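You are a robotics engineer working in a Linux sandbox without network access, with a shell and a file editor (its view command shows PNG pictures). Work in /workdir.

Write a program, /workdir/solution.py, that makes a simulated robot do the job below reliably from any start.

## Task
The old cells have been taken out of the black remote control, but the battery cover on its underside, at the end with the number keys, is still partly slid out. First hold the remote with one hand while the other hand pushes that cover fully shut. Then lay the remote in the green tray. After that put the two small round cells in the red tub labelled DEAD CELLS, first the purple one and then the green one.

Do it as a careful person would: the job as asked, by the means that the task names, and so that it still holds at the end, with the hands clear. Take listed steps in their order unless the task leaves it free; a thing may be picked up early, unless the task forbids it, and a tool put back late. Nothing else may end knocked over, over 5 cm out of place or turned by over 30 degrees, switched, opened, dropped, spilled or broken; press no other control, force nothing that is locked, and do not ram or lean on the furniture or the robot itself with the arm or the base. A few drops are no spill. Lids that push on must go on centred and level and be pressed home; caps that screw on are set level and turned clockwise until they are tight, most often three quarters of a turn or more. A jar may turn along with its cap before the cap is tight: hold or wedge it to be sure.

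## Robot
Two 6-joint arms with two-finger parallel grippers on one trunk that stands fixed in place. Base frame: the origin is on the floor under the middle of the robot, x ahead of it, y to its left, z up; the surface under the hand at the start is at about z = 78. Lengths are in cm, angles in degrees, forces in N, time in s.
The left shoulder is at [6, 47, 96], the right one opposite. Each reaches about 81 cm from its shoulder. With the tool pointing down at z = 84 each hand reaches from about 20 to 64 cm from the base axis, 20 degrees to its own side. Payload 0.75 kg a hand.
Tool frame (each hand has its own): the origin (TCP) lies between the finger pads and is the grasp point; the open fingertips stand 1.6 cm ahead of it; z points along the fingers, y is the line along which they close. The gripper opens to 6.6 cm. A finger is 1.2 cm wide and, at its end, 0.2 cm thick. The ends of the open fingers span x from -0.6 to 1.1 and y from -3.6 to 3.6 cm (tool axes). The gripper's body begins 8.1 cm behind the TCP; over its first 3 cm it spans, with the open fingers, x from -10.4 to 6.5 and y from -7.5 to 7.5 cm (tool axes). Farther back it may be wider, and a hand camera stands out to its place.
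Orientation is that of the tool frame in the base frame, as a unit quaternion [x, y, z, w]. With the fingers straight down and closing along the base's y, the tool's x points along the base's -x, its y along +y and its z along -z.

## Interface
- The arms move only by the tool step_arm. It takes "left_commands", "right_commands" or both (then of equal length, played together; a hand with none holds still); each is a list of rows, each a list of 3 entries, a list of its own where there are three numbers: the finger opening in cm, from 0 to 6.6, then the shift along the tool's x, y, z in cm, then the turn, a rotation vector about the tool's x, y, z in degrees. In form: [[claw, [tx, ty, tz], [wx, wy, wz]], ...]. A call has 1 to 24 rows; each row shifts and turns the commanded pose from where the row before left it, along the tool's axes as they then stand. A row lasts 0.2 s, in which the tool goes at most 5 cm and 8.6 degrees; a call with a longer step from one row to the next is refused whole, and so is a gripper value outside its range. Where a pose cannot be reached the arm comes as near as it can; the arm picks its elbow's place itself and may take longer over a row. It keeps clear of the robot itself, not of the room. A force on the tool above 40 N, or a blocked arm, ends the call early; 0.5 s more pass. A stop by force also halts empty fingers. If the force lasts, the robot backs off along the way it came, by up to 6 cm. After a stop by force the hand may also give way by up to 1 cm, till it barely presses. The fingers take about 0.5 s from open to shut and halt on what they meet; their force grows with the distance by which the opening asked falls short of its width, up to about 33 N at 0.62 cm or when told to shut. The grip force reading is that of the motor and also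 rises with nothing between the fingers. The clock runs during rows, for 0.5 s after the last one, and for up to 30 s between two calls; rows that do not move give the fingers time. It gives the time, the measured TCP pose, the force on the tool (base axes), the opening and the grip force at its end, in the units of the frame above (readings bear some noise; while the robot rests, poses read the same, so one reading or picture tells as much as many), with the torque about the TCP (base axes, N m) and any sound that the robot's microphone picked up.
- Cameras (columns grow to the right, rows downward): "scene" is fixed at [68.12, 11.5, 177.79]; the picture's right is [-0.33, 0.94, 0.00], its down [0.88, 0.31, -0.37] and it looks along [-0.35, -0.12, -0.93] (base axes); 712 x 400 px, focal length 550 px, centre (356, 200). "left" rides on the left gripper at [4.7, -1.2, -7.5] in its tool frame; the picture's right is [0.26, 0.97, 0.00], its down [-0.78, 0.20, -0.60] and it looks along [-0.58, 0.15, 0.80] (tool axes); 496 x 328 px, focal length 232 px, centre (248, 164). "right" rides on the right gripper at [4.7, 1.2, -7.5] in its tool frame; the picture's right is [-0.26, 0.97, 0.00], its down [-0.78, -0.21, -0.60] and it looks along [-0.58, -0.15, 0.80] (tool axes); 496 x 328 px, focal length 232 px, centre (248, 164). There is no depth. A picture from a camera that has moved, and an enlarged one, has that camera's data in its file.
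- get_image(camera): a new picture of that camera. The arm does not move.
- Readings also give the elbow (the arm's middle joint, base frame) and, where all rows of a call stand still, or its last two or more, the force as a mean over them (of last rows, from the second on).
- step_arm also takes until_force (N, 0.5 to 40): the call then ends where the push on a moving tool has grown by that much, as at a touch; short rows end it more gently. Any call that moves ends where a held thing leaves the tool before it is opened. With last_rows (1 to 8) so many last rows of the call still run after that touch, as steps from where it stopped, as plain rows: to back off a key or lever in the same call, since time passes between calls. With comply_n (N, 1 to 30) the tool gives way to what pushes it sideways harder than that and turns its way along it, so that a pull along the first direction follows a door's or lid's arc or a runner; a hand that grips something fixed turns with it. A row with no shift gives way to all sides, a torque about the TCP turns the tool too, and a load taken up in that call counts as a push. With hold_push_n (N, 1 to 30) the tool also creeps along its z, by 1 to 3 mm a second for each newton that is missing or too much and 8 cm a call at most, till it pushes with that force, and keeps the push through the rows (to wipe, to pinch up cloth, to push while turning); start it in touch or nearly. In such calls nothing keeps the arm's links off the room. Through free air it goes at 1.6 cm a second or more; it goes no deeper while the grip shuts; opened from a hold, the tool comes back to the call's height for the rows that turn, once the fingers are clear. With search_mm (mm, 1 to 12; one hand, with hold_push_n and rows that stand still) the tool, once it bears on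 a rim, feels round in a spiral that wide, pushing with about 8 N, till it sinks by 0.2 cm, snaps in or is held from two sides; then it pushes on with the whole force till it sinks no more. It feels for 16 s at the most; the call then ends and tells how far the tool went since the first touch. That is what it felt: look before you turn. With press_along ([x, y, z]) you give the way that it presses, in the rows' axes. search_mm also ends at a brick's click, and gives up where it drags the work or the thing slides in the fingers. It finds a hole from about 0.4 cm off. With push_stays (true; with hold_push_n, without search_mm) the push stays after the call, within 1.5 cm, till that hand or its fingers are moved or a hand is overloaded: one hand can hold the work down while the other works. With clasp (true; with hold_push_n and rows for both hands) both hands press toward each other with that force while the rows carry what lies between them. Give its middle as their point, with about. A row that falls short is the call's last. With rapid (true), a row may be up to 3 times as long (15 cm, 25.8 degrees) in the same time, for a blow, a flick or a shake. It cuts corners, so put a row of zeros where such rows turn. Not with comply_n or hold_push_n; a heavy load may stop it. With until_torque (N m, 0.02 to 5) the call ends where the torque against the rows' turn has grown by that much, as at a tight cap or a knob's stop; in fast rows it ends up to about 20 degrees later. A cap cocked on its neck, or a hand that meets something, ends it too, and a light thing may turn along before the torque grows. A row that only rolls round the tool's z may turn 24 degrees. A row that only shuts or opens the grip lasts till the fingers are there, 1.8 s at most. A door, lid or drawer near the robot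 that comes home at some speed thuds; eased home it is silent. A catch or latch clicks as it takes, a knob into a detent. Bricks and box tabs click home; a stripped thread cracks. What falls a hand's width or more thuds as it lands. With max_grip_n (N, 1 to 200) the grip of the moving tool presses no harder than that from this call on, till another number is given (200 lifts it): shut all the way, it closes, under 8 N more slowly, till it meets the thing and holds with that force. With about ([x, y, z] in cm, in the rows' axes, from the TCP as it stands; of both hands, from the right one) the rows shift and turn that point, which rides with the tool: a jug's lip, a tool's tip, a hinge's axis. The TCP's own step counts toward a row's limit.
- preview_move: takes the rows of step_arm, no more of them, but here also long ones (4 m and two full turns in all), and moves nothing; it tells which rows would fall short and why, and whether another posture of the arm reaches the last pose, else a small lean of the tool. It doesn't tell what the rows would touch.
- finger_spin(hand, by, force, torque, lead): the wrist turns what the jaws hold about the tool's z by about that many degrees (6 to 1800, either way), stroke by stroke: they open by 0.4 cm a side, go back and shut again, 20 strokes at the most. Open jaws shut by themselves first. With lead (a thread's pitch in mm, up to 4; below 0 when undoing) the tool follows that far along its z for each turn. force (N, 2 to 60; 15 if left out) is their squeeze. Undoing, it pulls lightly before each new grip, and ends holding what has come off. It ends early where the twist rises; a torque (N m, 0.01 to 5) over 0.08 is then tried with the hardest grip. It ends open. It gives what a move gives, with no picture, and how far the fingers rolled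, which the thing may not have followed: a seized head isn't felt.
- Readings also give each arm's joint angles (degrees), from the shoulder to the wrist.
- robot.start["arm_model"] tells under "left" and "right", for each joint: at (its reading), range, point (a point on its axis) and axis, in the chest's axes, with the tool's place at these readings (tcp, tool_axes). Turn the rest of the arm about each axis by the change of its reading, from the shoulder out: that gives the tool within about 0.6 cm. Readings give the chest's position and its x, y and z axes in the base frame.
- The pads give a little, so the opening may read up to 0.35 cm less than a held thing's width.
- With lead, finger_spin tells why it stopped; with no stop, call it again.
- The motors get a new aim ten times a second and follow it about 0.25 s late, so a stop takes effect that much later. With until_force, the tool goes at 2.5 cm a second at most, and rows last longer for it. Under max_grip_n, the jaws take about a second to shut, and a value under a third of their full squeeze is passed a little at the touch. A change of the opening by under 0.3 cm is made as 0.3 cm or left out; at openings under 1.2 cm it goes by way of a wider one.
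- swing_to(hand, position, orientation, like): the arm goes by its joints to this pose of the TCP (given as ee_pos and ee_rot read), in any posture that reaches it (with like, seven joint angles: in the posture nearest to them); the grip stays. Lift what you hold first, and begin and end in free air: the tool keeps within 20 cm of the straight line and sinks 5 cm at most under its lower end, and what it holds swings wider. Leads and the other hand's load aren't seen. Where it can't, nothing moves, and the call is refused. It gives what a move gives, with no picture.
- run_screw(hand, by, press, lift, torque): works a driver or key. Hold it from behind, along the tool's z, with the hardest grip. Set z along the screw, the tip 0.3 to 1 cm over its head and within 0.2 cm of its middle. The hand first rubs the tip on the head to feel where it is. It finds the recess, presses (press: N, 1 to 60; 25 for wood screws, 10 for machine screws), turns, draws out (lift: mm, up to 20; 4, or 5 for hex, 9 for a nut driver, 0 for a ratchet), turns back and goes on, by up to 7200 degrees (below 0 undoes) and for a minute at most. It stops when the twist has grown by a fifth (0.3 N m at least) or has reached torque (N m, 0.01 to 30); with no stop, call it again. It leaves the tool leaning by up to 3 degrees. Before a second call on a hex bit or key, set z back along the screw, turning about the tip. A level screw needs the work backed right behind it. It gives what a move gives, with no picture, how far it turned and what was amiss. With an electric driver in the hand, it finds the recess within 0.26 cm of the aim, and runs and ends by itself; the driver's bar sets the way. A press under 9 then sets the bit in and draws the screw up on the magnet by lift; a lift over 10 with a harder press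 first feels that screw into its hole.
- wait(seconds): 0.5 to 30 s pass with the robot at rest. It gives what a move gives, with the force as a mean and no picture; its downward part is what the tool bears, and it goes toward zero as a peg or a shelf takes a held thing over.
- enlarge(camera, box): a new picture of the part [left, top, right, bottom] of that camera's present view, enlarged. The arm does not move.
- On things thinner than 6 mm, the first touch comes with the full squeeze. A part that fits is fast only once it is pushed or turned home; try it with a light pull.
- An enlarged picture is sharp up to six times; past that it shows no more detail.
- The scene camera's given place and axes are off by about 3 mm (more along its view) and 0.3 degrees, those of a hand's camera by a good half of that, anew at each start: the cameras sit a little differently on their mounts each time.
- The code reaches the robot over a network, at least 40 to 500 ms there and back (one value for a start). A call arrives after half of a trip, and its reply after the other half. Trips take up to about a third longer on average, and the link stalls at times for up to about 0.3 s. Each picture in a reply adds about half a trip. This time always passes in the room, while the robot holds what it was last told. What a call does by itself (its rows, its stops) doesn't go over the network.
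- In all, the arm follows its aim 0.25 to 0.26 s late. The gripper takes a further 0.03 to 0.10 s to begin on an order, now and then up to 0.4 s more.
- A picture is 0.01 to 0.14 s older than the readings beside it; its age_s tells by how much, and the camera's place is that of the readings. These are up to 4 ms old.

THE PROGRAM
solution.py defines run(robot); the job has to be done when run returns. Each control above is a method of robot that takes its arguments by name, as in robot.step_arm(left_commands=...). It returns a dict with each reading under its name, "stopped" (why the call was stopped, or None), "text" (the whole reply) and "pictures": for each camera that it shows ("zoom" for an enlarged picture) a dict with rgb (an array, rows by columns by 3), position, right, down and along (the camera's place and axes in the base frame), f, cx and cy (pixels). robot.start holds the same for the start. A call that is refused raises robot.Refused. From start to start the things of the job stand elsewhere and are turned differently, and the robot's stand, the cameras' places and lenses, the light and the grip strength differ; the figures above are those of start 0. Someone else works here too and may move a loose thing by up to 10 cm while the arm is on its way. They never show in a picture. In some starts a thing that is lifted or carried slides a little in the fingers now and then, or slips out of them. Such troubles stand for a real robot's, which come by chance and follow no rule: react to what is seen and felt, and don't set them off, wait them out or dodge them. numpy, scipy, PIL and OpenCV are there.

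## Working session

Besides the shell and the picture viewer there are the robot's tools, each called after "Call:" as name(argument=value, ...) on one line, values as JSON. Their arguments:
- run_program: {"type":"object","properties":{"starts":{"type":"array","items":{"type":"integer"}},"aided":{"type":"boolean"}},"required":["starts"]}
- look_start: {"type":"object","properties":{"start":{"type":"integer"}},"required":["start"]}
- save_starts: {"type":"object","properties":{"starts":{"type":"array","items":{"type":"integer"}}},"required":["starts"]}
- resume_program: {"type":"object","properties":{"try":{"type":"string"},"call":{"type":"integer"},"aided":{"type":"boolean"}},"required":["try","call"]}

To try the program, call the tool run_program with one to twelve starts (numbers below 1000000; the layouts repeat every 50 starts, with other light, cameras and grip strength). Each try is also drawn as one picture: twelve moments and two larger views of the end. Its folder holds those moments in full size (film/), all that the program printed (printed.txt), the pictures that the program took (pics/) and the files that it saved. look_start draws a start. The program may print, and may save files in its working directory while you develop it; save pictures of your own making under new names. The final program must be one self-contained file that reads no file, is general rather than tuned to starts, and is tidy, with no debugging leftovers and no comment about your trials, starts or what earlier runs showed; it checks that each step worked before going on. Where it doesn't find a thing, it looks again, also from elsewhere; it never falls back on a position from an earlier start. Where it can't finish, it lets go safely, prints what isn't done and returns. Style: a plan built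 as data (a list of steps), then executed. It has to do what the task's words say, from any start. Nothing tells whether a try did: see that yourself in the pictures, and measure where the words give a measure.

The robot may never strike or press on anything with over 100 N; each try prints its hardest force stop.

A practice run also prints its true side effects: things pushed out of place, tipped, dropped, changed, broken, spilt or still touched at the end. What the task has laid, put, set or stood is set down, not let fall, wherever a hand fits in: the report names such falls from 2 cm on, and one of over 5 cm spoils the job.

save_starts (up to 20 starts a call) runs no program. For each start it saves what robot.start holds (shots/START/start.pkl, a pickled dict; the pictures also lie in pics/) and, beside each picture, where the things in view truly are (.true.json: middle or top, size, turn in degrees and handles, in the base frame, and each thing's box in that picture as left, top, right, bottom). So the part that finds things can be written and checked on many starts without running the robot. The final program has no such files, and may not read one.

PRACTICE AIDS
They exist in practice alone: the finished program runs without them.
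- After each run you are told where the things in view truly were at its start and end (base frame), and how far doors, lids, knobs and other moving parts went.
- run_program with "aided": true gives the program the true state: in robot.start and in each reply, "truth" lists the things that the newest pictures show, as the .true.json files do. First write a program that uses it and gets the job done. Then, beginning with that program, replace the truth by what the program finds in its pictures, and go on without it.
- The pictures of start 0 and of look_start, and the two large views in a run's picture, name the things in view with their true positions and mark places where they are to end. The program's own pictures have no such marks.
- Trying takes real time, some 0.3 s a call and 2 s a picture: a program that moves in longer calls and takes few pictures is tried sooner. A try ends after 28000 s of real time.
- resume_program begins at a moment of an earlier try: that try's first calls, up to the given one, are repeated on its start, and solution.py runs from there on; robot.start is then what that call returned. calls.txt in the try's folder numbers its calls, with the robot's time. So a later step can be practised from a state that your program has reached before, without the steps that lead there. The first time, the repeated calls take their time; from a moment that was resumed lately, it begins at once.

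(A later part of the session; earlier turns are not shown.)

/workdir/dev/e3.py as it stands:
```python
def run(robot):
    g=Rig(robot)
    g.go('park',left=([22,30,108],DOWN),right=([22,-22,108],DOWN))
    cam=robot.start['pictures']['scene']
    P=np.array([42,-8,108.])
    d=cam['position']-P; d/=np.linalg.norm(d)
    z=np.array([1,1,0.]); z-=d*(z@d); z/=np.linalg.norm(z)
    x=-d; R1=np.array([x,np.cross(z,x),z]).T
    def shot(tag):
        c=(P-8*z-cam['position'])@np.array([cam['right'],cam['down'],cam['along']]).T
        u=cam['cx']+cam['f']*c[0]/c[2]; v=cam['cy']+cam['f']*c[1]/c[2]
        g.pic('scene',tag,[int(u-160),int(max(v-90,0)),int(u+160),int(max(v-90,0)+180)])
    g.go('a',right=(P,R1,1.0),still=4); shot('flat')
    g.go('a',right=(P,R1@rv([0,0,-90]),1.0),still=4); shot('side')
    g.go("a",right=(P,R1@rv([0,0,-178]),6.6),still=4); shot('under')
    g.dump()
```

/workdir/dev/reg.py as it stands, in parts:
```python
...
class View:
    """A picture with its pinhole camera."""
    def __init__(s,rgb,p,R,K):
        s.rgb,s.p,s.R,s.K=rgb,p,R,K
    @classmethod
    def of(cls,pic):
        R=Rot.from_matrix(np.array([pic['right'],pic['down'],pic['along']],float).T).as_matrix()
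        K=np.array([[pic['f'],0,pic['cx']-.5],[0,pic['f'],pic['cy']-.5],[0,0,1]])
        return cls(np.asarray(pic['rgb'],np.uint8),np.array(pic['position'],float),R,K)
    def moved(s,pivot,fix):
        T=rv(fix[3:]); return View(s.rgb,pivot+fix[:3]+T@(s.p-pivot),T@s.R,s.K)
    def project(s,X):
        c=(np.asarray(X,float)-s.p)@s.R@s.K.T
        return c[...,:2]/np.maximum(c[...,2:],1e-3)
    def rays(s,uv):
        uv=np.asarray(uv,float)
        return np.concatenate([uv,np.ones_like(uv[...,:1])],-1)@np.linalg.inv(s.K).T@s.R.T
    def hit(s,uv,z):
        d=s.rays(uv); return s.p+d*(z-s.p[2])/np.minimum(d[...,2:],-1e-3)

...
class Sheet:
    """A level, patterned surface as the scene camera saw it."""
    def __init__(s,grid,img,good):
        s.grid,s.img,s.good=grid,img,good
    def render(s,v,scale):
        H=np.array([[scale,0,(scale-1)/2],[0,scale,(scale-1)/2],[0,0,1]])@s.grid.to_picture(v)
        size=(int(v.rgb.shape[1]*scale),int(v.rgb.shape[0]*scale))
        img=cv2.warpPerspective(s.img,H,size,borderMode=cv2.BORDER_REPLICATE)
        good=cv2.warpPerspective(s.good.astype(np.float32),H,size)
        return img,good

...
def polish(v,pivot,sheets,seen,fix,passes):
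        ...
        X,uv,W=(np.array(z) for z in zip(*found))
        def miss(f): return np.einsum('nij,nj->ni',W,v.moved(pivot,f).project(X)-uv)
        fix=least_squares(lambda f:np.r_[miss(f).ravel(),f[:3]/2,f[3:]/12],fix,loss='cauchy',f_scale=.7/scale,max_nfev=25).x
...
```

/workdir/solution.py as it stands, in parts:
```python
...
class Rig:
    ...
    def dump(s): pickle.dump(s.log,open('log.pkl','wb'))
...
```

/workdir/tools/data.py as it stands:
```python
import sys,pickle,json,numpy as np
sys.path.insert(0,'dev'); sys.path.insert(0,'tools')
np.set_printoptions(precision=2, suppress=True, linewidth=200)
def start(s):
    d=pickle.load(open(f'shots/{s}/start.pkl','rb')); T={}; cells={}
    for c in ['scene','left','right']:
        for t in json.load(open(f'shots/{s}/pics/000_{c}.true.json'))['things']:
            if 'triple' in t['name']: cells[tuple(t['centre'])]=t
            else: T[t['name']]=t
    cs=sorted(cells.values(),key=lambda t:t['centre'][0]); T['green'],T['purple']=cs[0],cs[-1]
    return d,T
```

View /workdir/view/a.png

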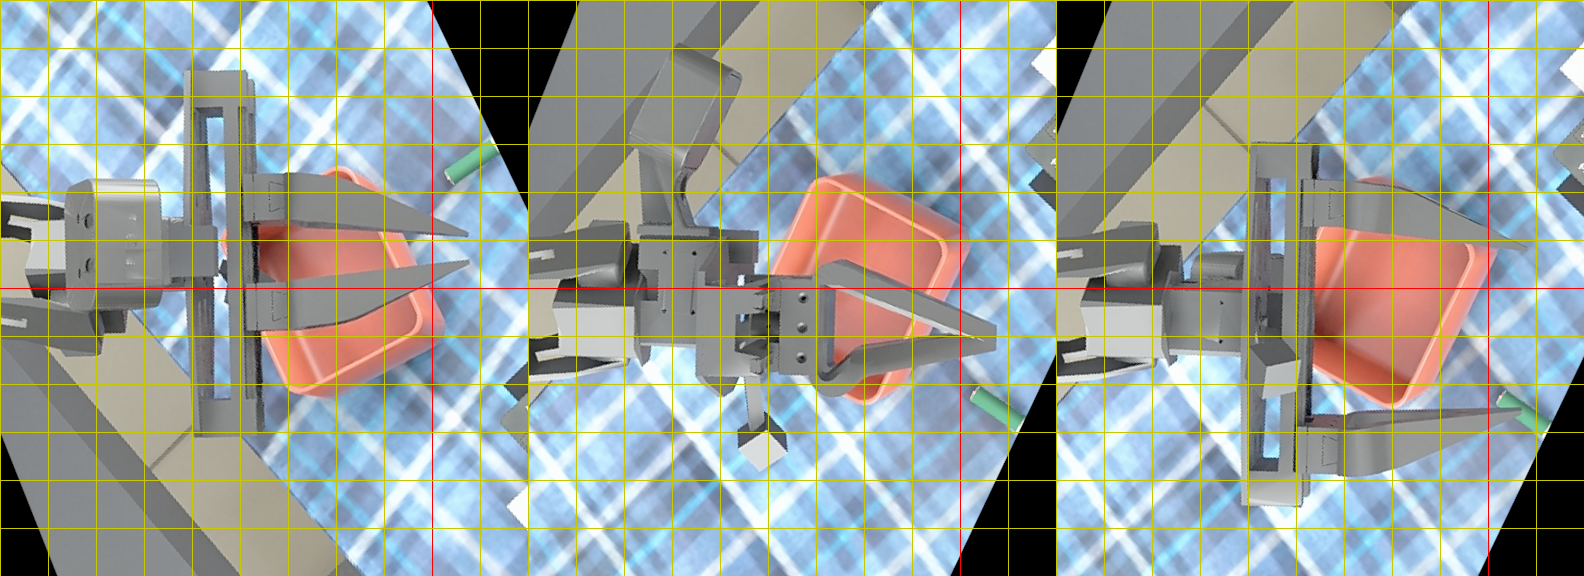

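```bash
cd /workdir; mkdir -p src; cat > src/10_base.py <<'E'
import cv2
import numpy as np
from scipy.optimize import least_squares
from scipy.spatial.transform import Rotation

TABLE = 78.0
UP = np.array([0.0, 0.0, 1.0])


class Trouble(Exception):
    """A step did not work as planned."""


# ---------------------------------------------------------------- geometry

def turn(vector):
    """Rotation matrix of a rotation vector in degrees."""
    return cv2.Rodrigues(np.radians(np.asarray(vector, float)))[0]


def turn_vector(matrix):
    return np.degrees(Rotation.from_matrix(matrix).as_rotvec())


def heading(yaw):
    return np.array([np.cos(np.radians(yaw)), np.sin(np.radians(yaw)), 0.0])


def yaw_of(vector):
    return float(np.degrees(np.arctan2(vector[1], vector[0])))


def wrap(angle, period=360.0):
    return (angle + period / 2) % period - period / 2


def tool_axes(yaw, pitch=0.0, roll=0.0):
    """Fingers down with the camera's side facing away from yaw, then leant toward yaw and sideways."""
    return turn([0, 0, yaw]) @ turn([roll, 0, 0]) @ turn([0, -pitch, 0]) @ np.diag([-1.0, 1.0, -1.0])


class Place:
    """Where a thing lies: its middle and the direction of its long side."""

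    def __init__(self, centre, yaw):
        self.centre, self.yaw = np.array(centre, float), float(yaw)

    def at(self, local):
        return self.centre + np.asarray(local, float) @ turn([0, 0, self.yaw]).T

    def local(self, points):
        return (np.asarray(points, float) - self.centre) @ turn([0, 0, self.yaw])


def box_corners(length, width, z):
    return np.array([[a * length / 2, b * width / 2, z] for a, b in ((1, 1), (1, -1), (-1, -1), (-1, 1))])
E
cat > src/20_view.py <<'E'


# ---------------------------------------------------------------- pictures

class View:
    """A picture with its pinhole camera."""

    def __init__(self, rgb, position, axes, lens):
        self.rgb, self.position, self.axes, self.lens = rgb, position, axes, lens

    @classmethod
    def of(cls, reply):
        picture = next(iter(reply["pictures"].values()))
        axes = np.array([picture["right"], picture["down"], picture["along"]], float).T
        lens = np.array([[picture["f"], 0, picture["cx"] - 0.5], [0, picture["f"], picture["cy"] - 0.5], [0, 0, 1]])
        return cls(np.ascontiguousarray(picture["rgb"], np.uint8), np.array(picture["position"], float),
                   Rotation.from_matrix(axes).as_matrix(), lens)

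    def moved(self, pivot, fix):
        """The same picture with the camera shifted by fix[:3] and turned about pivot by fix[3:]."""
        twist = turn(fix[3:])
        return View(self.rgb, pivot + fix[:3] + twist @ (self.position - pivot), twist @ self.axes, self.lens)

    def project(self, points):
        seen = (np.asarray(points, float) - self.position) @ self.axes @ self.lens.T
        return seen[..., :2] / np.maximum(seen[..., 2:], 1e-3)

    def rays(self, pixels):
        pixels = np.asarray(pixels, float)
        return np.concatenate([pixels, np.ones_like(pixels[..., :1])], -1) @ np.linalg.inv(self.lens).T @ self.axes.T

    def hit(self, pixels, z):
        rays = self.rays(pixels)
        return self.position + rays * (z - self.position[2]) / np.minimum(rays[..., 2:], -1e-3)


class Grid:
    """A level raster about a place: columns run along its long side, rows across it."""

    def __init__(self, place, length, width, step):
        self.place, self.step = place, step
        self.size = (int(round(length / step)), int(round(width / step)))
        self.middle = (np.array(self.size) - 1) / 2

    def points(self, cells):
        flat = (np.asarray(cells, float) - self.middle) * self.step
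        return self.place.at(np.concatenate([flat, np.zeros_like(flat[..., :1])], -1))

    def cells(self, points):
        return self.place.local(points)[..., :2] / self.step + self.middle

    def to_picture(self, view):
        origin, along, across = self.points([[0, 0], [1, 0], [0, 1]])
        return view.lens @ view.axes.T @ np.column_stack([along - origin, across - origin, origin - view.position])

    def take(self, view, image=None):
        """The picture as seen from straight above, and where it has pixels."""
        image = view.rgb if image is None else image
        matrix, flags = self.to_picture(view), cv2.INTER_LINEAR | cv2.WARP_INVERSE_MAP
        flat = cv2.warpPerspective(image, matrix, self.size, flags=flags, borderMode=cv2.BORDER_REPLICATE)
        seen = cv2.warpPerspective(np.full(image.shape[:2], 255, np.uint8), matrix, self.size, flags=flags) > 250
        row, col = np.ogrid[:self.size[1], :self.size[0]]
        return flat, seen & (matrix[2, 0] * col + matrix[2, 1] * row + matrix[2, 2] > 0)

    def fill(self, image, points, value):
        corners = cv2.convexHull(np.rint(self.cells(points) * 16).astype(np.int32))
        cv2.fillConvexPoly(image, corners, value, cv2.LINE_AA, 4)


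def stitch(whole, parts, scale=2.5):
    """One sharp picture out of a whole view and enlarged parts of it."""
    lens = np.array([[scale, 0, (scale - 1) / 2], [0, scale, (scale - 1) / 2], [0, 0, 1]]) @ whole.lens
    base = cv2.resize(whole.rgb, None, fx=scale, fy=scale, interpolation=cv2.INTER_CUBIC).astype(np.float32)
    total, weight = base * 0.01, np.full(base.shape[:2], 0.01, np.float32)
    for part in parts:
        matrix, size = (lens @ np.linalg.inv(part.lens))[:2], base.shape[1::-1]
        inner = np.zeros(part.rgb.shape[:2], np.uint8)
        inner[2:-2, 2:-2] = 1
        share = cv2.warpAffine(cv2.distanceTransform(inner, cv2.DIST_L1, 3).clip(0, 20), matrix, size)
        image = cv2.warpAffine(part.rgb, matrix, size, flags=cv2.INTER_CUBIC).astype(np.float32)
        gain = np.float32(base[share > 0].mean(0) / image[share > 0].mean(0))
        total += image * gain * share[..., None]
        weight += share
    return View((total / weight[..., None]).clip(0, 255).astype(np.uint8), whole.position, whole.axes, lens)


def detail(image, fine, coarse):
    """The pattern in a picture, free of its brightness and colour cast."""
    level = np.log(image.astype(np.float32) + 20)
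    return cv2.GaussianBlur(level, (0, 0), fine) - cv2.GaussianBlur(level, (0, 0), coarse)


def peak(scores):
    """Offset of the best score from the middle, that score, and a matrix for how sharply it is fixed."""
    row, col = np.unravel_index(scores.argmax(), scores.shape)
    if not (0 < row < scores.shape[0] - 1 and 0 < col < scores.shape[1] - 1):
        return None
    n = scores[row - 1:row + 2, col - 1:col + 2].astype(float)
    slope = np.array([n[1, 2] - n[1, 0], n[2, 1] - n[0, 1]]) / 2
    mixed = (n[2, 2] + n[0, 0] - n[0, 2] - n[2, 0]) / 4
    bend, ways = np.linalg.eigh(-np.array([[n[1, 2] + n[1, 0] - 2 * n[1, 1], mixed],
                                           [mixed, n[2, 1] + n[0, 1] - 2 * n[1, 1]]]))
    bend = bend.clip(1e-3, None)
    offset = np.array([col, row]) + (ways @ (ways.T @ slope / bend)).clip(-1, 1) - (np.array(scores.shape[::-1]) - 1) / 2
    return offset, n[1, 1], (ways * np.sqrt((bend / 0.05).clip(0, 1))).T


# ---------------------------------------------------------------- where a hand truly is

class Sheet:
    """A level, patterned surface as the scene camera saw it."""

    def __init__(self, grid, image, usable):
        self.grid, self.image, self.usable = grid, image, usable.astype(np.float32)

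    def patches(self, view, pattern, scale, half, reach):
        """For patches of the surface: their place, their expected pixel and match scores round it."""
        shrink = np.array([[scale, 0, (scale - 1) / 2], [0, scale, (scale - 1) / 2], [0, 0, 1]])
        matrix, size = shrink @ self.grid.to_picture(view), pattern.shape[1::-1]
        image = cv2.warpPerspective(self.image, matrix, size, borderMode=cv2.BORDER_REPLICATE)
        usable = cv2.blur(cv2.warpPerspective(self.usable, matrix, size), (2 * half + 1,) * 2)
        expected = detail(image, 0.8, 6 * scale + 1)
        padded = cv2.copyMakeBorder(pattern, reach, reach, reach, reach, cv2.BORDER_CONSTANT, value=0)
        for row in range(half, size[1] - half, half):
            for col in range(half, size[0] - half, half):
                if usable[row, col] < 0.85:
                    continue
                pixel = (np.array([col, row]) + 0.5) / scale - 0.5
                ray = view.rays(pixel)
                patch = expected[row - half:row + half + 1, col - half:col + half + 1]
                if ray[2] < -0.3 * np.linalg.norm(ray) and patch.std() > 0.015:
                    window = padded[row - half:row + half + 1 + 2 * reach, col - half:col + half + 1 + 2 * reach]
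                    yield (view.hit(pixel, self.grid.place.centre[2]), pixel,
                           cv2.matchTemplate(window, patch, cv2.TM_CCOEFF_NORMED))


def cloth_sheet(scene):
    grid = Grid(Place([52, 0, TABLE], 0), 76, 130, 0.1)
    image, seen = grid.take(scene)
    smooth = cv2.blur(image, (15, 15)).astype(np.float32)
    return Sheet(grid, image, seen & (smooth[..., 2] > 1.15 * smooth[..., 0] + 5))


def register(view, pivot, sheets, guess):
    """The fix that brings a hand's picture onto the sheets, and how many patches of each sheet agree with it."""
    small = cv2.resize(view.rgb, None, fx=0.5, fy=0.5, interpolation=cv2.INTER_AREA)
    pattern = {0.5: detail(small, 0.8, 4), 1: detail(view.rgb, 0.8, 7)}

    def polish(fix, scale, half, reach):
        found = []
        for index, sheet in enumerate(sheets):
            for point, pixel, scores in sheet.patches(view.moved(pivot, fix), pattern[scale], scale, half, reach):
                best = peak(scores)
                if best is not None and best[1] > 0.6:
                    found.append((index, point, pixel + best[0] / scale, best[2]))
        if len(found) < 6:
            return fix, np.zeros(len(sheets), int)
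        index, points, pixels, weights = (np.array(column) for column in zip(*found))

        def miss(trial):
            return np.einsum("nij,nj->ni", weights, view.moved(pivot, trial).project(points) - pixels)

        fix = least_squares(lambda trial: np.r_[miss(trial).ravel(), (trial - guess) / [1, 1, 1, 6, 6, 6]], fix,
                            loss="cauchy", f_scale=0.7 / scale, max_nfev=25).x
        return fix, np.bincount(index[np.linalg.norm(miss(fix), axis=1) < 1.2 / scale], minlength=len(sheets))

    reach, rough, origin = 26, view.moved(pivot, guess), pivot + guess[:3]
    patches = [patch for sheet in sheets for patch in sheet.patches(rough, pattern[0.5], 0.5, 11, reach)]
    if len(patches) < 6:
        return guess, np.zeros(len(sheets), int)
    steps = np.arange(-9.0, 9.5)
    turns = np.stack(np.meshgrid(steps, steps, steps), -1).reshape(-1, 3)
    twists = Rotation.from_rotvec(np.radians(turns)).as_matrix()
    votes = np.zeros(len(turns))
    for point, pixel, scores in patches:
        seen = ((point - origin) @ twists + origin - rough.position) @ rough.axes @ rough.lens.T
        col, row = (np.rint((seen[:, :2] / seen[:, 2:] - pixel) / 2).astype(int) + reach + 1).clip(0, 2 * reach + 2).T
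        votes += np.pad(cv2.dilate(scores, np.ones((5, 5))), 1).clip(0.2, None)[row, col] ** 2
    starts = [guess]
    for _ in range(3):
        best = votes.argmax()
        starts.append(np.r_[guess[:3], turn_vector(twists[best] @ turn(guess[3:]))])
        votes[np.abs(turns - turns[best]).max(1) < 3.5] = 0
    results = [polish(polish(start, 0.5, 11, 7)[0], 0.5, 11, 4) for start in starts]
    return polish(max(results, key=lambda result: result[1].sum())[0], 1, 18, 5)
E
cat > src/30_remote.py <<'E'


# ---------------------------------------------------------------- finding the remote

REMOTE_LENGTH, REMOTE_WIDTH, REMOTE_HEIGHT = 20.6, 5.0, 1.6
REMOTE_STAND = 8.7
COVER_WIDTH = 2.3


def remote_drawing(grid, camera):
    """The remote from above: a dark bar with twelve white keys. A remote's place is the middle of its top,
    and its yaw points to the end with the cover."""
    place, image = grid.place, np.full(grid.size[::-1], 150, np.uint8)
    top = place.at(box_corners(REMOTE_LENGTH, REMOTE_WIDTH, 0))
    depth = camera[2] - place.centre[2]
    foot = camera + (top - camera) * depth / (depth + 0.8 * REMOTE_HEIGHT)
    grid.fill(image, np.vstack([top, foot]), 50)
    for along in (-5.35, -6.3, -7.25, -8.2):
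        for across in (-1.5, 0, 1.5):
            grid.fill(image, place.at(box_corners(0.68, 1.25, 0) + [along, across, 0]), 220)
    return image


def match_remote(view, near, angles, reach, step):
    grey, best = cv2.cvtColor(view.rgb, cv2.COLOR_RGB2GRAY), (-1, None)
    fine, coarse = max(0.8, 0.08 / step), 2.0 / step if step > 0.1 else 0.6 / step
    for yaw in near.yaw + np.asarray(angles, float):
        place = Place(near.centre, yaw)
        drawing = detail(remote_drawing(Grid(place, REMOTE_LENGTH + 1.4, REMOTE_WIDTH + 2, step), view.position), fine, coarse)
        grid = Grid(place, REMOTE_LENGTH + 1.4 + 2 * reach, REMOTE_WIDTH + 2 + 2 * reach, step)
        found = peak(cv2.matchTemplate(detail(grid.take(view, grey)[0], fine, coarse), drawing, cv2.TM_CCOEFF_NORMED))
        if found is not None and found[1] > best[0]:
            best = (found[1], Place(grid.points(grid.middle + found[0]), yaw))
    return best


def find_remote(scene, z):
    """How well the remote is seen with its top at this height, and its place."""
    blurred = View(cv2.GaussianBlur(scene.rgb, (0, 0), 1.0), scene.position, scene.axes, scene.lens)
    score, place = match_remote(blurred, Place([46, 8, z], 0), np.arange(0, 360, 5), 36, 0.25)
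    for angles, reach in ((np.arange(-4, 4.1, 1), 1.5), (np.arange(-0.8, 0.9, 0.2), 0.5)):
        if place is not None:
            score, place = match_remote(scene, place, angles, reach, 0.06)
    return score, place


def remote_sheet(scene, remote):
    grid = Grid(remote, REMOTE_LENGTH + 3, REMOTE_WIDTH + 3, 0.05)
    usable = np.zeros(grid.size[::-1], np.uint8)
    grid.fill(usable, remote.at(box_corners(REMOTE_LENGTH, REMOTE_WIDTH, 0)), 255)
    image, seen = grid.take(scene)
    return Sheet(grid, image, seen & (usable > 127))
E
cat > src/50_arm.py <<'E'


# ---------------------------------------------------------------- moving an arm

JOINTS = [0, 1, 3, 4, 5, 6]
PLAY = np.array([0.16, 1.18, 0.48, 0.22, 0.27, 0.2])    # by so many degrees friction keeps a joint behind its command
OPEN = 6.6


class Chain:
    """The kinematics of one arm."""

    def __init__(self, start, side):
        model, chest = start["arm_model"][side], np.array(start["chest position"], float)
        self.rest, self.limits = np.array(model["at"])[JOINTS], np.array(model["range"])[JOINTS]
        self.points = np.array(model["point"])[JOINTS] + chest
        self.axes = np.array(model["axis"])[JOINTS]
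        self.axes /= np.linalg.norm(self.axes, axis=1, keepdims=True)
        self.tcp = np.array(model["tcp"]) + chest
        self.tool = Rotation.from_matrix(np.array(model["tool_axes"]).T).as_matrix()
        self.shoulder = self.points[1]

    def forward(self, angles):
        """The TCP, the tool's axes and the Jacobian."""
        rotation, shift, axes, points = np.eye(3), np.zeros(3), [], []
        for axis, point, angle in zip(self.axes, self.points, angles - self.rest):
            axes.append(rotation @ axis)
            points.append(rotation @ point + shift)
            rotation = rotation @ turn(axis * angle)
            shift = points[-1] - rotation @ point
        tcp = rotation @ self.tcp + shift
        jacobian = np.vstack([np.radians(np.cross(axes, tcp - np.array(points))).T, np.array(axes).T])
        return tcp, rotation @ self.tool, jacobian

    def inverse(self, position, axes, angles):
        angles = np.array(angles, float)
        for _ in range(40):
            tcp, tool, jacobian = self.forward(angles)
            error = np.r_[position - tcp, turn_vector(axes @ tool.T)]
            if np.abs(error).max() < 2e-3:
                return angles
            step = np.linalg.solve(jacobian.T @ jacobian + 1e-5 * np.eye(6), jacobian.T @ error)
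            angles += step * min(1, 15 / np.abs(step).max())
        return None


class Arm:
    """Moves a hand in true poses: it makes up for the joints' friction and for what the readings are off."""

    def __init__(self, robot, side):
        self.robot, self.side = robot, side
        self.chain = Chain(robot.start, side)
        self.claw = OPEN
        self.lead = np.zeros(6)                             # commanded less measured joint angles
        self.shift, self.twist = np.zeros(3), np.eye(3)     # from the pose as read to the true one
        self.note(robot.start)

    def note(self, reply):
        self.reply = reply
        self.read_position = np.array(reply[self.side + "_ee_pos"], float)
        self.read_axes = Rotation.from_quat(reply[self.side + "_ee_rot"]).as_matrix()
        self.width = reply[self.side + "_width"]
        rough = np.array(reply[self.side + "_joint angles"], float)[JOINTS]
        fine = self.chain.inverse(self.read_position, self.read_axes, rough)
        self.angles = rough if fine is None else fine

    def follow(self, reply):
        """Takes readings from a call that did not command this arm."""
        command = self.angles + self.lead
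        self.note(reply)
        self.lead = command - self.angles

    @property
    def position(self):
        return self.read_position + self.shift

    @property
    def axes(self):
        return self.read_axes @ self.twist

    def solve(self, position, axes, near=None):
        """Joint angles for a true pose, or None where the arm cannot take it with ease."""
        position, axes = position - self.shift, axes @ self.twist.T
        wrist = position - 20 * axes[:, 2] - self.chain.shoulder
        if np.linalg.norm(wrist) > 60:
            return None
        if near is None:
            sign = -self.chain.axes[0][2]
            near = np.array([-sign * yaw_of(wrist), 30, 70, 0, 65, 0.0])
            near[5] = -sign * wrap(yaw_of(-axes[:, 0]) - yaw_of(wrist)) * -1
        angles = self.chain.inverse(position, axes, near)
        low, high = self.chain.limits.T
        return angles if angles is not None and (angles > low + 3).all() and (angles < high - 3).all() else None

    def line(self, position, axes=None, pace=2.0, **options):
        """Moves straight, pace cm a row."""
        start, start_axes = self.position, self.axes
        change = np.zeros(3) if axes is None else turn_vector(start_axes.T @ axes)
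        count = int(np.ceil(max(np.linalg.norm(position - start) / pace, np.linalg.norm(change) / (2.5 * pace), 1)))
        path = [self.angles]
        for share in np.arange(1, count + 1) / count:
            path.append(self.solve(start + share * (position - start), start_axes @ turn(share * change), path[-1]))
            if path[-1] is None:
                raise Trouble(f"the {self.side} hand cannot reach there")
        return self.play(path, **options)

    def swing(self, angles, pace=4.0, **options):
        """Moves by the joints, easing in and out."""
        if angles is None:
            raise Trouble(f"the {self.side} hand cannot reach there")
        distance = np.linalg.norm(self.chain.forward(angles)[0] - self.read_position)
        count = int(np.ceil(1.4 * max(distance / pace, np.abs(angles - self.angles).max() / (2 * pace), 1)))
        shares = (1 - np.cos(np.linspace(0, np.pi, count + 1))) / 2
        return self.play([self.angles + share * (angles - self.angles) for share in shares], **options)

    def play(self, path, claw=None, touch=False, rest=1, **options):
        """Runs along joint angles. With touch, the hand is expected to be held back by something."""
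        self.claw = self.claw if claw is None else float(claw)
        lead, turning, commands = self.lead.copy(), path[0].copy(), [path[0] + self.lead]
        for angles in path[1:]:
            moving = np.abs(angles - turning) > 0.08
            lead = np.where(moving, np.sign(angles - turning) * PLAY, lead.clip(-PLAY, PLAY))
            turning = np.where(moving, angles, turning)
            commands.append(angles + lead)
        stopped = self.send(commands, rest, **options)
        self.lead = commands[-1] - self.angles
        if stopped:
            self.lead = np.zeros(6)
        elif not touch:
            moved = np.abs(self.angles - path[0]) > 0.3
            self.lead = np.where(moved, lead, self.lead.clip(-PLAY, PLAY))
        return stopped

    def send(self, commands, rest, **options):
        """Sends commanded joint angles as rows. Returns why they were cut short, if they were."""
        rows, poses = [], [self.chain.forward(angles)[:2] for angles in commands]
        for (start, axes), (end, end_axes) in zip(poses, poses[1:]):
            change = turn_vector(axes.T @ end_axes)
            count = int(np.ceil(max(np.linalg.norm(end - start) / 4.8, np.linalg.norm(change) / 8.4, 1e-6)))
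            for index in range(count):
                shift = (axes @ turn(change * index / count)).T @ (end - start) / count
                rows.append([self.claw, shift.tolist(), (change / count).tolist()])
        rows += [[self.claw, [0, 0, 0], [0, 0, 0]]] * rest
        for first in range(0, len(rows), 24):
            self.note(self.robot.step_arm(**{self.side + "_commands": rows[first:first + 24]}, **options))
            if self.reply["stopped"] or "out of reach" in self.reply["text"]:
                return self.reply["stopped"] or "out of reach"
        return None

    def grip(self, claw, rest=4, **options):
        self.claw = float(claw)
        command = self.angles + self.lead
        stopped = self.send([command], rest, **options)
        self.lead = command - self.angles
        return stopped

    def look(self, sheets, least=10):
        """Takes a picture and learns the hand's true pose from it. Returns it with the patches that agreed."""
        view = View.of(self.robot.get_image(camera=self.side))
        guess = np.r_[self.shift, turn_vector(self.axes @ self.read_axes.T)]
        fix, agreed = register(view, self.read_position, sheets, guess)
        if agreed.sum() < least or np.abs(fix[:3]).max() > 3 or np.linalg.norm(fix[3:]) > 14:
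            fix, agreed = guess, agreed * 0
        self.shift, self.twist = fix[:3], self.read_axes.T @ turn(fix[3:]) @ self.read_axes
        return view.moved(self.read_position, fix), agreed
E
cat src/10_base.py src/20_view.py src/30_remote.py src/50_arm.py > dev/lib.py
python3 - <<'E'
import sys,time; sys.path.insert(0,'tools')
from data import *
from lib import *
for s in range(0,40,1):
    d,T=start(s); v=stitch(View.of({'pictures':{'s':d['pictures']['scene']}}),[])
    t=time.time(); sc,p=find_remote(v,88.3)
    print(s,round(sc,2),None if p is None else (p.centre-T['remote control']['centre'])[:2],None if p is None else round(p.yaw-270,1),end=' | ')
print(time.time()-t)
for s in (2,14,25):
    L=pickle.load(open(f'runs/004_start{s}/log.pkl','rb')); d,T=start(s)
    V=[View.of(r) for tag,cam,last,r in L if cam=='scene']; t=time.time(); v=stitch(V[0],V[1:]); print(time.time()-t)
    for z in (87.3,88.3,89.3,79.6):
        sc,p=find_remote(v,z); print(s,z,round(sc,2),p.centre-T['remote control']['centre'],p.yaw)
class Rb: start=d
for side in ('left','right'):
    a=Arm(Rb,side)
    for yaw,pitch,P in ((-90,25,[45,3,90]),(90,28,[45,-12,88]),(0,0,[40,-30,90]),(0,0,[40,30,90]),(120,0,[40,-30,90]),(-100,0,[40,-30,90])):
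        print(side,yaw,a.solve(np.array(P,float),tool_axes(yaw,pitch)))
    print(a.chain.forward(np.array([80,-15,100,0,95,0.]))[0])
E
```

```text
0 0.58 [0.25 0.14] 0.2 | 1 0.6 [ 0.52 -0.25] 0.0 | 2 0.56 [-0.19 -0.  ] -0.4 | 3 0.54 [-0.22  0.32] -0.2 | 4 0.35 [18.52 27.21] -253.8 | 5 0.26 [41.05 -2.55] -82.8 | 6 0.63 [-0.11 -0.49] 0.0 | 7 0.48 [ 0.15 -0.34] -0.2 | 8 0.56 [ 0.72 -0.3 ] -0.2 | 9 0.46 [19.5  24.82] -251.2 | 10 0.56 [-0.11 -0.33] 0.0 | 11 0.6 [0.36 0.36] 0.0 | 12 0.57 [0.29 0.16] 0.0 | 13 0.61 [-0.09 -0.54] -0.4 | 14 0.27 [  5.08 -17.01] -99.8 | 15 0.28 [ 4.97 38.79] -99.0 | 16 0.43 [-23.52 -12.78] 0.0 | 17 0.57 [-0.05  0.3 ] -0.2 | 18 0.62 [-0.87  0.27] -0.2 | 19 0.27 [37.7   9.58] -268.0 | 20 0.54 [-0.18  0.04] -0.2 | 21 0.51 [ 0.06 -0.07] 0.0 | 22 0.52 [-0.12  0.35] -0.4 | 23 0.55 [-0.36 -0.65] 0.0 | 24 0.6 [ 0.01 -0.01] -0.2 | 25 0.5 [-0.31  0.54] 0.2 | 26 0.19 [44.32  2.31] -248.0 | 27 0.53 [0.33 0.18] -0.6 | 28 0.59 [-0.25  0.02] 0.0 | 29 0.59 [-0.05 -0.51] -0.2 | 30 0.27 [0.5  4.26] -0.2 | 31 0.63 [-0.07 -0.8 ] -0.2 | 32 0.34 [-18.76  34.66] -0.8 | 33 0.52 [ 0.28 -0.13] -0.4 | 34 0.59 [ 0.6 -0.1] -0.6 | 35 0.29 [ 3.   40.04] -99.4 | 36 0.27 [ 42.93 -23.56] -250.2 | 37 0.53 [-0.03 -0.04] 0.0 | 38 0.58 [-0.5   0.21] 0.2 | 39 0.27 [18.41 30.22] 0.2 | 0.3563868999481201
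0.4016871452331543
2 87.3 0.62 [-0.2   0.38 -0.2 ] 269.8
2 88.3 0.63 [-0.19  0.01  0.8 ] 269.8
2 89.3 0.62 [-0.17 -0.37  1.8 ] 269.8
2 79.6 0.4 [-0.26  3.31 -7.9 ] 269.0
0.43195390701293945
14 87.3 0.23 [ -7.7 -21.4  -0.2] 350.2
14 88.3 0.22 [ -7.12 -21.17   0.8 ] 350.2
14 89.3 0.25 [  5.12 -16.68   1.8 ] 170.2
14 79.6 0.43 [ -5.07 -24.52  -7.9 ] 169.2
0.40663599967956543
25 87.3 0.29 [28.06  8.93 -0.2 ] 39.6
25 88.3 0.28 [27.99  9.11  0.8 ] 39.6
25 89.3 0.45 [-0.08  0.67  1.8 ] 270.2
25 79.6 0.29 [-10.61 -23.47  -7.9 ] 350.6
left -90 [ 42.35  39.47  64.54  21.03  60.32 -55.66]
left 90 None
left 0 None
left 0 [ 26.54  11.17 107.29   0.02  61.59  26.49]
left 120 None
left -100 None
[ 10.84  19.53 109.15]
right -90 None
right 90 [ 33.33  29.41  87.46  30.25  51.02 -73.53]
right 0 [ 26.56  11.19 107.28   0.02  61.58  26.5 ]
right 0 None
right 120 [ 26.59  11.16 107.32  -0.05  61.53 -93.43]
right -100 [ 26.55  11.15 107.33   0.04  61.5  126.48]
[ 10.83 -19.55 109.15]
```

```bash
cd /workdir; python3 - <<'E'
import re
p='src/50_arm.py'; s=open(p).read()
s=s.replace("""            near = np.array([-sign * yaw_of(wrist), 30, 70, 0, 65, 0.0])
            near[5] = -sign * wrap(yaw_of(-axes[:, 0]) - yaw_of(wrist)) * -1
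""","""            near = [-sign * yaw_of(wrist), 30, 70, 0, 65, sign * wrap(yaw_of(axes[:, 1]) - 90 - yaw_of(wrist))]
""")
open(p,'w').write(s)
p='src/30_remote.py'; s=open(p).read()
a=s.index('def match_remote'); b=s.index('def remote_sheet')
s=s[:a]+'''def match_remote(view, image, near, angles, reach, step, spread):
    """The best match of the drawing at each of these turns from near, best first."""
    fine, matches = max(0.8, 0.08 / step), []
    for yaw in near.yaw + np.asarray(angles, float):
        place = Place(near.centre, yaw)
        drawing = remote_drawing(Grid(place, REMOTE_LENGTH + 2, REMOTE_WIDTH + 2.5, step), view.position)
        grid = Grid(place, REMOTE_LENGTH + 2 + 2 * reach, REMOTE_WIDTH + 2.5 + 2 * reach, step)
        found = peak(cv2.matchTemplate(detail(grid.take(view, image)[0], fine, spread / step),
                                       detail(drawing, fine, spread / step), cv2.TM_CCOEFF_NORMED))
        if found is not None:
            matches.append((found[1], Place(grid.points(grid.middle + found[0]), yaw)))
    return sorted(matches, key=lambda match: -match[0])


def find_remote(scene, z):
    """How well the remote is seen with its top at this height, and its place."""
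    bright, best = scene.rgb.max(2), (0, None)
    rough = match_remote(scene, cv2.GaussianBlur(bright, (0, 0), 1.2), Place([46, 8, z], 0), np.arange(0, 360, 4), 36, 0.25, 4)
    for _, place in rough[:12]:
        for angles, reach in ((np.arange(-3, 3.1, 1), 1.5), (np.arange(-0.8, 0.9, 0.2), 0.5)):
            score, place = (match_remote(scene, bright, place, angles, reach, 0.07, 0.6) or [(0, place)])[0]
        best = max(best, (score, place), key=lambda match: match[0])
    return best


'''+s[b:]
open(p,'w').write(s)
E
cat src/10_base.py src/20_view.py src/30_remote.py src/50_arm.py > dev/lib.py
cat > tools/t_remote.py <<'E'
import sys,time; sys.path.insert(0,'tools')
from data import *
from lib import *
for s in range(0,40,1):
    d,T=start(s); v=stitch(View.of({'pictures':{'s':d['pictures']['scene']}}),[])
    t=time.time(); sc,p=find_remote(v,88.3)
    e=(p.centre-T['remote control']['centre'])[:2]
    print(s,round(sc,2),'' if np.abs(e).max()<1.2 and abs(wrap(p.yaw+90))<1 else f'BAD {e} {p.yaw}',end=' | ')
print(time.time()-t)
for s in (2,14,25):
    L=pickle.load(open(f'runs/004_start{s}/log.pkl','rb')); d,T=start(s)
    V=[View.of(r) for tag,cam,last,r in L if cam=='scene']; v=stitch(V[0],V[1:])
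    for z in (88.3,79.6):
        sc,p=find_remote(v,z); print(s,z,round(sc,2),p.centre-T['remote control']['centre'],p.yaw)
E
python3 tools/t_remote.py
```

```text
0 0.58  | 1 0.61  | 2 0.56  | 3 0.54  | 4 0.31 BAD [18.38 27.19] 16.0 | 5 0.53  | 6 0.62  | 7 0.49  | 8 0.55  | 9 0.48  | 10 0.57  | 11 0.58  | 12 0.55  | 13 0.61  | 14 0.51  | 15 0.38 BAD [8.26 5.32] 269.4 | 16 0.44 BAD [-23.5  -16.71] 90.0 | 17 0.58  | 18 0.63  | 19 0.29 BAD [ 15.64 -21.22] 273.2 | 20 0.55  | 21 0.53  | 22 0.53  | 23 0.54  | 24 0.59  | 25 0.52  | 26 0.43  | 27 0.56  | 28 0.6  | 29 0.59  | 30 0.33 BAD [ 0.46 -5.21] 89.6 | 31 0.63  | 32 0.31  | 33 0.53  | 34 0.59  | 35 0.35 BAD [-2.51 40.96] 350.4 | 36 0.49  | 37 0.54  | 38 0.58  | 39 0.27 BAD [-1.19 41.55] 352.2 | 1.2493362426757812
2 88.3 0.63 [-0.19  0.01  0.8 ] 269.8
2 79.6 0.41 [-0.27  3.31 -7.9 ] 269.2
14 88.3 0.51 [0.28 0.57 0.8 ] 269.6
14 79.6 0.37 [ -5.22 -24.5   -7.9 ] 169.2
25 88.3 0.44 [-0.26  0.53  0.8 ] 270.2
25 79.6 0.38 [ 7.73  0.49 -7.9 ] 89.8
```

```bash
cd /workdir; cat > dev/e4.py <<'E'
import pickle
np.set_printoptions(precision=2, suppress=True, linewidth=200)
class Spy:
    def __init__(s,robot): s.r=robot; s.start=robot.start; s.log=[]; s.Refused=robot.Refused
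    def __getattr__(s,n):
        def f(**kw):
            r=getattr(s.r,n)(**kw); s.log.append((n,kw,r))
            for k in r:
                if 'sound' in k or 'hear' in k: print('   SOUND',k,r[k])
            return r
        return f
def survey(robot):
    whole=View.of(robot.get_image(camera='scene'))
    return stitch(whole,[View.of(robot.enlarge(camera='scene',box=[i*228,j*128,i*228+256,j*128+144])) for i in range(3) for j in range(3)])
def run(robot):
    robot=Spy(robot)
    L,R=Arm(robot,'left'),Arm(robot,'right')
    def tr():
        T={t['name']:t for t in robot.log[-1][2].get('truth',[])}
        return (T.get('remote control',{}).get('centre'),T.get('remote control',{}).get('yaw'),T.get('remote control',{}).get('tilt'),T.get('remote battery cover',{}).get('now'))
    def show(tag,a,goal,ax,n=''):
        print(tag,a.side[0],'err',a.position-goal,turn_vector(a.axes@ax.T),'sh',a.shift,'F',a.reply[a.side+'_contact_force'],'w',a.width,a.reply['stopped'],n,*tr())
    for a in (L,R): a.swing(np.array([80,-15,100,0,95,0.]))
    scene=survey(robot); cloth=cloth_sheet(scene)
    sc,rem=find_remote(scene,88.3); sheets=[cloth,remote_sheet(scene,rem)]; print(sc,rem.centre,rem.yaw)
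    ax=tool_axes(rem.yaw,25); G=rem.at([-0.4,0,0.15])
    L.swing(L.solve(G+[0,5,10],ax)); show('pre',L,G+[0,5,10],ax,L.look(sheets)[1])
    for h in (6,2.5,0):
        g=G+[0,0,h]; L.line(g,ax); show('h%s'%h,L,g,ax,L.look(sheets)[1])
    L.grip(0,rest=6); show('grip',L,g,ax,L.look(sheets)[1]); print(L.reply['left_grip_force'])
    ar=tool_axes(rem.yaw,-28); u=-heading(rem.yaw)
    C=rem.at([10.3+1.5,0,-1.55])-ar@[0.8,0,0.8]
    R.swing(R.solve(C-4*u+[0,0,9],ar),claw=0); show('pre',R,C-4*u+[0,0,9],ar,R.look(sheets)[1])
    for g in (C-2*u+[0,0,3],C-1.2*u):
        R.line(g,ar); show('app',R,g,ar,R.look(sheets)[1])
    path=R.angles
    for d in (0,.5,1,1.5,2,2.5,3,4,5,6,7):
        g=C+d*u; q=R.solve(g,ar,R.angles)
        lead=np.sign(q-path)*PLAY if d==0 else lead
        R.send([R.angles+R.lead,q+lead],1); R.lead=q+lead-R.angles; path=q
        rep=R.reply; L.follow(rep)
        show('push%s'%d,R,g,ar,R.look(sheets[:1])[1]); print('      L',L.position-G,rep['left_contact_force'],rep['left_width'])
        if tr()[3] is not None and tr()[3]<0.03: print(rep['text']); break
    g=R.position-2*u+[0,0,1]; R.line(g,ar); L.follow(R.reply); show('back',R,g,ar,R.look(sheets[:1])[1]);  print('      L',L.position-G)
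    pickle.dump(robot.log,open('log.pkl','wb'))
E
cat dev/lib.py dev/e4.py > solution.py
```

```text
(no output)
```

Call:
run_program(starts=[0], aided=true)

```text
start 0: the program ran to its end; ended at 52 s after 43 calls; force stops 0; side effects: remote is still touched; box flap is still touched; picture: runs/007_start0/film.png
truly, at the start (base frame, cm): remote control middle [44.5, -0.5, 87.5], turned 0.0 degrees; remote battery cover middle [44.5, -9.3, 86.8], slid to 1.5 (shut 0.0, open 5.0); ready tray top [43.0, 29.0, 78.3], turned 0.0 degrees; triple-a cell middle [61.1, -16.2, 78.5], turned 45.0 degrees; dead cell tub middle [39.5, -29.5, 81.0], turned -166.0 degrees; triple-a cell middle [53.4, -30.0, 78.5], turned -95.0 degrees; remote music key middle [43.0, 5.8, 88.4], slid to -0.0 (shut 0.0, open 0.1); remote series key middle [43.0, 6.8, 88.4], slid to -0.0 (shut 0.0, open 0.1); remote weather key middle [43.0, 4.9, 88.4], slid to -0.0 (shut 0.0, open 0.1); remote red key middle [42.8, 3.7, 88.4], slid to -0.0 (shut 0.0, open 0.1); remote news key middle [43.0, 7.7, 88.4], slid to -0.0 (shut 0.0, open 0.1); remote power key middle [42.9, 8.9, 88.4], slid to -0.0 (shut 0.0, open 0.1); remote menu key middle [42.8, 2.7, 88.4], slid to -0.0 (shut 0.0, open 0.1); remote green key middle [43.9, 3.7, 88.4], slid to -0.0 (shut 0.0, open 0.1); remote radio key middle [44.5, 5.8, 88.4], slid to -0.0 (shut 0.0, open 0.1); remote kids key middle [44.5, 6.7, 88.4], slid to -0.0 (shut 0.0, open 0.1)
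truly, at the end (base frame, cm): remote control middle [44.8, -0.3, 87.5], turned 1.0 degrees; ready tray top [43.0, 29.0, 78.3], turned 0.0 degrees; triple-a cell middle [61.1, -16.2, 78.5], turned 45.0 degrees; dead cell tub middle [39.5, -29.5, 81.0], turned -166.0 degrees; triple-a cell middle [53.4, -30.0, 78.5], turned -95.0 degrees; remote down arrow key middle [45.0, 0.5, 88.4], slid to -0.0 (shut 0.0, open 0.1); remote ok key middle [44.9, 1.6, 88.4], slid to -0.0 (shut 0.0, open 0.1); remote home key middle [44.8, -1.4, 88.4], slid to -0.0 (shut 0.0, open 0.1); remote left arrow key middle [43.9, 1.6, 88.4], slid to -0.0 (shut 0.0, open 0.1); remote back key middle [43.1, 0.2, 88.4], slid to -0.0 (shut 0.0, open 0.1); remote exit key middle [46.6, 0.2, 88.4], slid to -0.0 (shut 0.0, open 0.1); remote right arrow key middle [46.0, 1.6, 88.4], slid to -0.0 (shut 0.0, open 0.1); remote channel up key middle [46.4, -1.3, 88.4], slid to -0.0 (shut 0.0, open 0.1); remote volume up key middle [43.2, -1.4, 88.4], slid to -0.0 (shut 0.0, open 0.1); remote up arrow key middle [44.9, 2.6, 88.4], slid to -0.0 (shut 0.0, open 0.1); cameras box lid middle [44.6, 2.0, 86.6], turned to -0.0 degrees (shut 0.0, open 150.0)
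truly, parts that move: remote battery cover slides from 0 (shut) to 50 (open) mm: 15 at the start, -0 to 15 on the way, 0 at the end; remote music key slides from 0 (shut) to 1 (open) mm: -0 at the start, -0 to -0 on the way, -0 at the end; remote series key slides from 0 (shut) to 1 (open) mm: -0 at the start, -0 to -0 on the way, -0 at the end; remote weather key slides from 0 (shut) to 1 (open) mm: -0 at the start, -0 to -0 on the way, -0 at the end; remote red key slides from 0 (shut) to 1 (open) mm: -0 at the start, -0 to -0 on the way, -0 at the end; remote news key slides from 0 (shut) to 1 (open) mm: -0 at the start, -0 to -0 on the way, -0 at the end; remote power key slides from 0 (shut) to 1 (open) mm: -0 at the start, -0 to -0 on the way, -0 at the end; remote menu key slides from 0 (shut) to 1 (open) mm: -0 at the start, -0 to -0 on the way, -0 at the end
3 -1.11] [-1.06  0.39  0.11] sh [ 0.38  0.54 -0.42] F [-11.7, -6.3, 0.4] w 0.0 None [74  3] [44.5, -0.6, 87.5] 0.0 0 1.5
app r err [-0.15 -0.07 -0.16] [-0.61  0.44  0.26] sh [ 0.31  0.53 -0.41] F [3.4, 0.6, 6.3] w 0.0 None [92  3] [44.5, -0.6, 87.5] 0.0 0 1.5
app r err [-0.01 -0.09  0.08] [-0.06 -0.08 -0.48] sh [ 0.3   0.52 -0.37] F [4.2, 0.3, 6.3] w 0.0 None [105   3] [44.5, -0.6, 87.5] 0.0 0 1.5
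push0 r err [-0.01 -0.12 -0.03] [0.48 0.21 0.61] sh [ 0.29  0.47 -0.42] F [-14.1, -9.0, 0.3] w 0.0 None [91] [44.5, -0.6, 87.5] 0.0 0 1.5
      L [0.11 0.05 0.13] [2.2, -2.2, 6.7] 4.96
push0.5 r err [ 0.02 -0.21  0.01] [0.09 0.19 0.5 ] sh [ 0.31  0.48 -0.43] F [-12.1, -9.4, 1.3] w 0.0 None [91] [44.5, -0.6, 87.5] 0.0 0 1.28
      L [0.1  0.05 0.13] [2.7, -1.4, 6.0] 4.96
push1 r err [-0.1  -0.07 -0.05] [-0.06  0.14  0.66] sh [ 0.29  0.51 -0.42] F [-13.7, -10.4, 1.1] w 0.0 None [86] [44.5, -0.6, 87.5] 0.0 0 0.7
      L [0.1  0.05 0.12] [2.0, -2.0, 6.8] 4.96
push1.5 r err [ 0.03 -0.2  -0.08] [-0.08  0.06  0.54] sh [ 0.31  0.49 -0.41] F [-16.3, -12.4, 0.9] w 0.0 None [81] [44.5, -0.5, 87.5] 0.0 0 0.34
      L [0.13 0.08 0.12] [3.1, -1.6, 5.6] 4.96
push2 r err [ 0.17 -0.48 -0.09] [-0.3  -0.09  0.34] sh [ 0.29  0.5  -0.41] F [-16.7, -14.4, 2.1] w 0.0 None [82] [44.6, -0.4, 87.5] 1.0 0 0.23
      L [0.24 0.18 0.11] [1.1, 0.7, 7.6] 4.96
   SOUND heard click
push2.5 r err [ 0.29 -0.57 -0.1 ] [-0.52 -0.18  0.18] sh [ 0.25  0.51 -0.4 ] F [-15.9, -17.0, 3.5] w 0.0 None [78] [44.8, -0.3, 87.5] 1.0 0 -0.0
      L [0.4  0.34 0.13] [1.0, 1.5, 6.7] 4.96
t: 49.4
left_ee_pos: [44.89, 0.18, 89.0]
left_ee_rot: [0.676, 0.696, -0.177, 0.168]
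left_contact_force: [1.0, 1.5, 6.7]
left_wrist_torque: [-0.28, 0.02, 0.18]
left_width: 4.96
left_grip_force: 32.9
left_joint angles: [43.8, 43.3, 0.0, 60.5, 23.9, 58.5, -54.1]
left_elbow: [24.01, 29.8, 113.78]
right_ee_pos: [44.85, -11.82, 87.38]
right_ee_rot: [0.684, 0.686, 0.173, -0.177]
right_contact_force: [-15.9, -17.0, 3.5]
right_wrist_torque: [0.18, -0.07, -0.12]
right_width: 0.0
right_grip_force: 25.6
right_joint angles: [33.3, 29.9, 0.0, 88.1, 31.9, 50.1, 104.8]
right_elbow: [22.79, -36.03, 119.01]
right joints allow a turn about the tool's z of: [70.0, -280.0]
chest position: [-0.02, -0.01, 96.01]
chest axes: [[1.0, 0.0, 0.0002], [0.0, 1.0, 0.0], [-0.0002, 0.0, 1.0]]
heard: click
back r err [-0.    0.08 -0.01] [0.47 0.24 0.43] sh [ 0.29  0.5  -0.44] F [14.9, 9.7, -5.2] w 0.0 None [87] [44.8, -0.3, 87.5] 1.0 0 0.0
      L [0.41 0.35 0.14]
```

```bash
cd /workdir; d=$(ls -d runs/*_start0 | tail -1); head -c 3000 $d/printed.txt
```

```text
0.5244061350822449 [44.77 -0.36 88.3 ] 270.2
pre l err [ 0.48  0.14 -1.45] [ 3.68  0.16 -0.01] sh [ 0.43  0.2  -0.39] F [-18.8, 14.6, -3.6] w 6.59 None [31 19] [44.5, -0.5, 87.5] 0.0 0 1.5
h6 l err [-0.12 -0.08 -0.14] [-0.   -0.06 -0.37] sh [ 0.38  0.16 -0.49] F [-18.2, 18.7, -1.9] w 6.59 None [31 21] [44.5, -0.5, 87.5] 0.0 0 1.5
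h2.5 l err [ 0.02 -0.05 -0.05] [ 0.06 -0.04 -0.12] sh [ 0.35  0.14 -0.44] F [3.5, -3.0, 5.1] w 6.59 None [21 45] [44.5, -0.5, 87.5] 0.0 0 1.5
h0 l err [0.02 0.07 0.12] [ 0.1  -0.02 -0.3 ] sh [ 0.3   0.14 -0.44] F [2.9, -3.1, 6.9] w 6.59 None [11 71] [44.5, -0.5, 87.5] 0.0 0 1.5
grip l err [0.12 0.08 0.12] [-0.54  0.07 -0.16] sh [ 0.28  0.2  -0.42] F [9.1, -5.9, 8.2] w 4.96 None [11 72] [44.5, -0.5, 87.5] 0.0 0 1.5
33.2
pre r err [ 0.41  0.83 -1.11] [-1.06  0.39  0.11] sh [ 0.38  0.54 -0.42] F [-11.7, -6.3, 0.4] w 0.0 None [74  3] [44.5, -0.6, 87.5] 0.0 0 1.5
app r err [-0.15 -0.07 -0.16] [-0.61  0.44  0.26] sh [ 0.31  0.53 -0.41] F [3.4, 0.6, 6.3] w 0.0 None [92  3] [44.5, -0.6, 87.5] 0.0 0 1.5
app r err [-0.01 -0.09  0.08] [-0.06 -0.08 -0.48] sh [ 0.3   0.52 -0.37] F [4.2, 0.3, 6.3] w 0.0 None [105   3] [44.5, -0.6, 87.5] 0.0 0 1.5
push0 r err [-0.01 -0.12 -0.03] [0.48 0.21 0.61] sh [ 0.29  0.47 -0.42] F [-14.1, -9.0, 0.3] w 0.0 None [91] [44.5, -0.6, 87.5] 0.0 0 1.5
      L [0.11 0.05 0.13] [2.2, -2.2, 6.7] 4.96
push0.5 r err [ 0.02 -0.21  0.01] [0.09 0.19 0.5 ] sh [ 0.31  0.48 -0.43] F [-12.1, -9.4, 1.3] w 0.0 None [91] [44.5, -0.6, 87.5] 0.0 0 1.28
      L [0.1  0.05 0.13] [2.7, -1.4, 6.0] 4.96
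push1 r err [-0.1  -0.07 -0.05] [-0.06  0.14  0.66] sh [ 0.29  0.51 -0.42] F [-13.7, -10.4, 1.1] w 0.0 None [86] [44.5, -0.6, 87.5] 0.0 0 0.7
      L [0.1  0.05 0.12] [2.0, -2.0, 6.8] 4.96
push1.5 r err [ 0.03 -0.2  -0.08] [-0.08  0.06  0.54] sh [ 0.31  0.49 -0.41] F [-16.3, -12.4, 0.9] w 0.0 None [81] [44.5, -0.5, 87.5] 0.0 0 0.34
      L [0.13 0.08 0.12] [3.1, -1.6, 5.6] 4.96
push2 r err [ 0.17 -0.48 -0.09] [-0.3  -0.09  0.34] sh [ 0.29  0.5  -0.41] F [-16.7, -14.4, 2.1] w 0.0 None [82] [44.6, -0.4, 87.5] 1.0 0 0.23
      L [0.24 0.18 0.11] [1.1, 0.7, 7.6] 4.96
   SOUND heard click
push2.5 r err [ 0.29 -0.57 -0.1 ] [-0.52 -0.18  0.18] sh [ 0.25  0.51 -0.4 ] F [-15.9, -17.0, 3.5] w 0.0 None [78] [44.8, -0.3, 87.5] 1.0 0 -0.0
      L [0.4  0.34 0.13] [1.0, 1.5, 6.7] 4.96
t: 49.4
left_ee_pos: [44.89, 0.18, 89.0]
left_ee_rot: [0.676, 0.696, -0.177, 0.168]
left_contact_force: [1.0, 1.5, 6.7]
left_wrist_torque: [-0.28, 0.02, 0.18]
left_width: 4.96
left_grip_force: 32.9
left_joint angles: [43.8, 43.3, 0.0, 60.5, 23.9, 58.5, -54.1]
left_elbow: [24.01, 29.8, 113.78]
right_ee_pos: [44.85, -11.82, 87.38]
right_ee_rot: [0.684, 0.686, 0.173, -0.177]
right_contact_force: [-15.9, -17.0, 3.5]
right_wrist_torque: [0.18, -0.07, -0.12]
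right_width: 0.0
right_grip_force: 25.6
right_joint angles: [33.3, 29.9, 0.0, 88.1, 31.9, 50.1, 104.8]
right_elbow: [22.79, -36.03, 119.01]
right joints allow a turn about the tool's z of: [70.0, -280.0]
chest p
```

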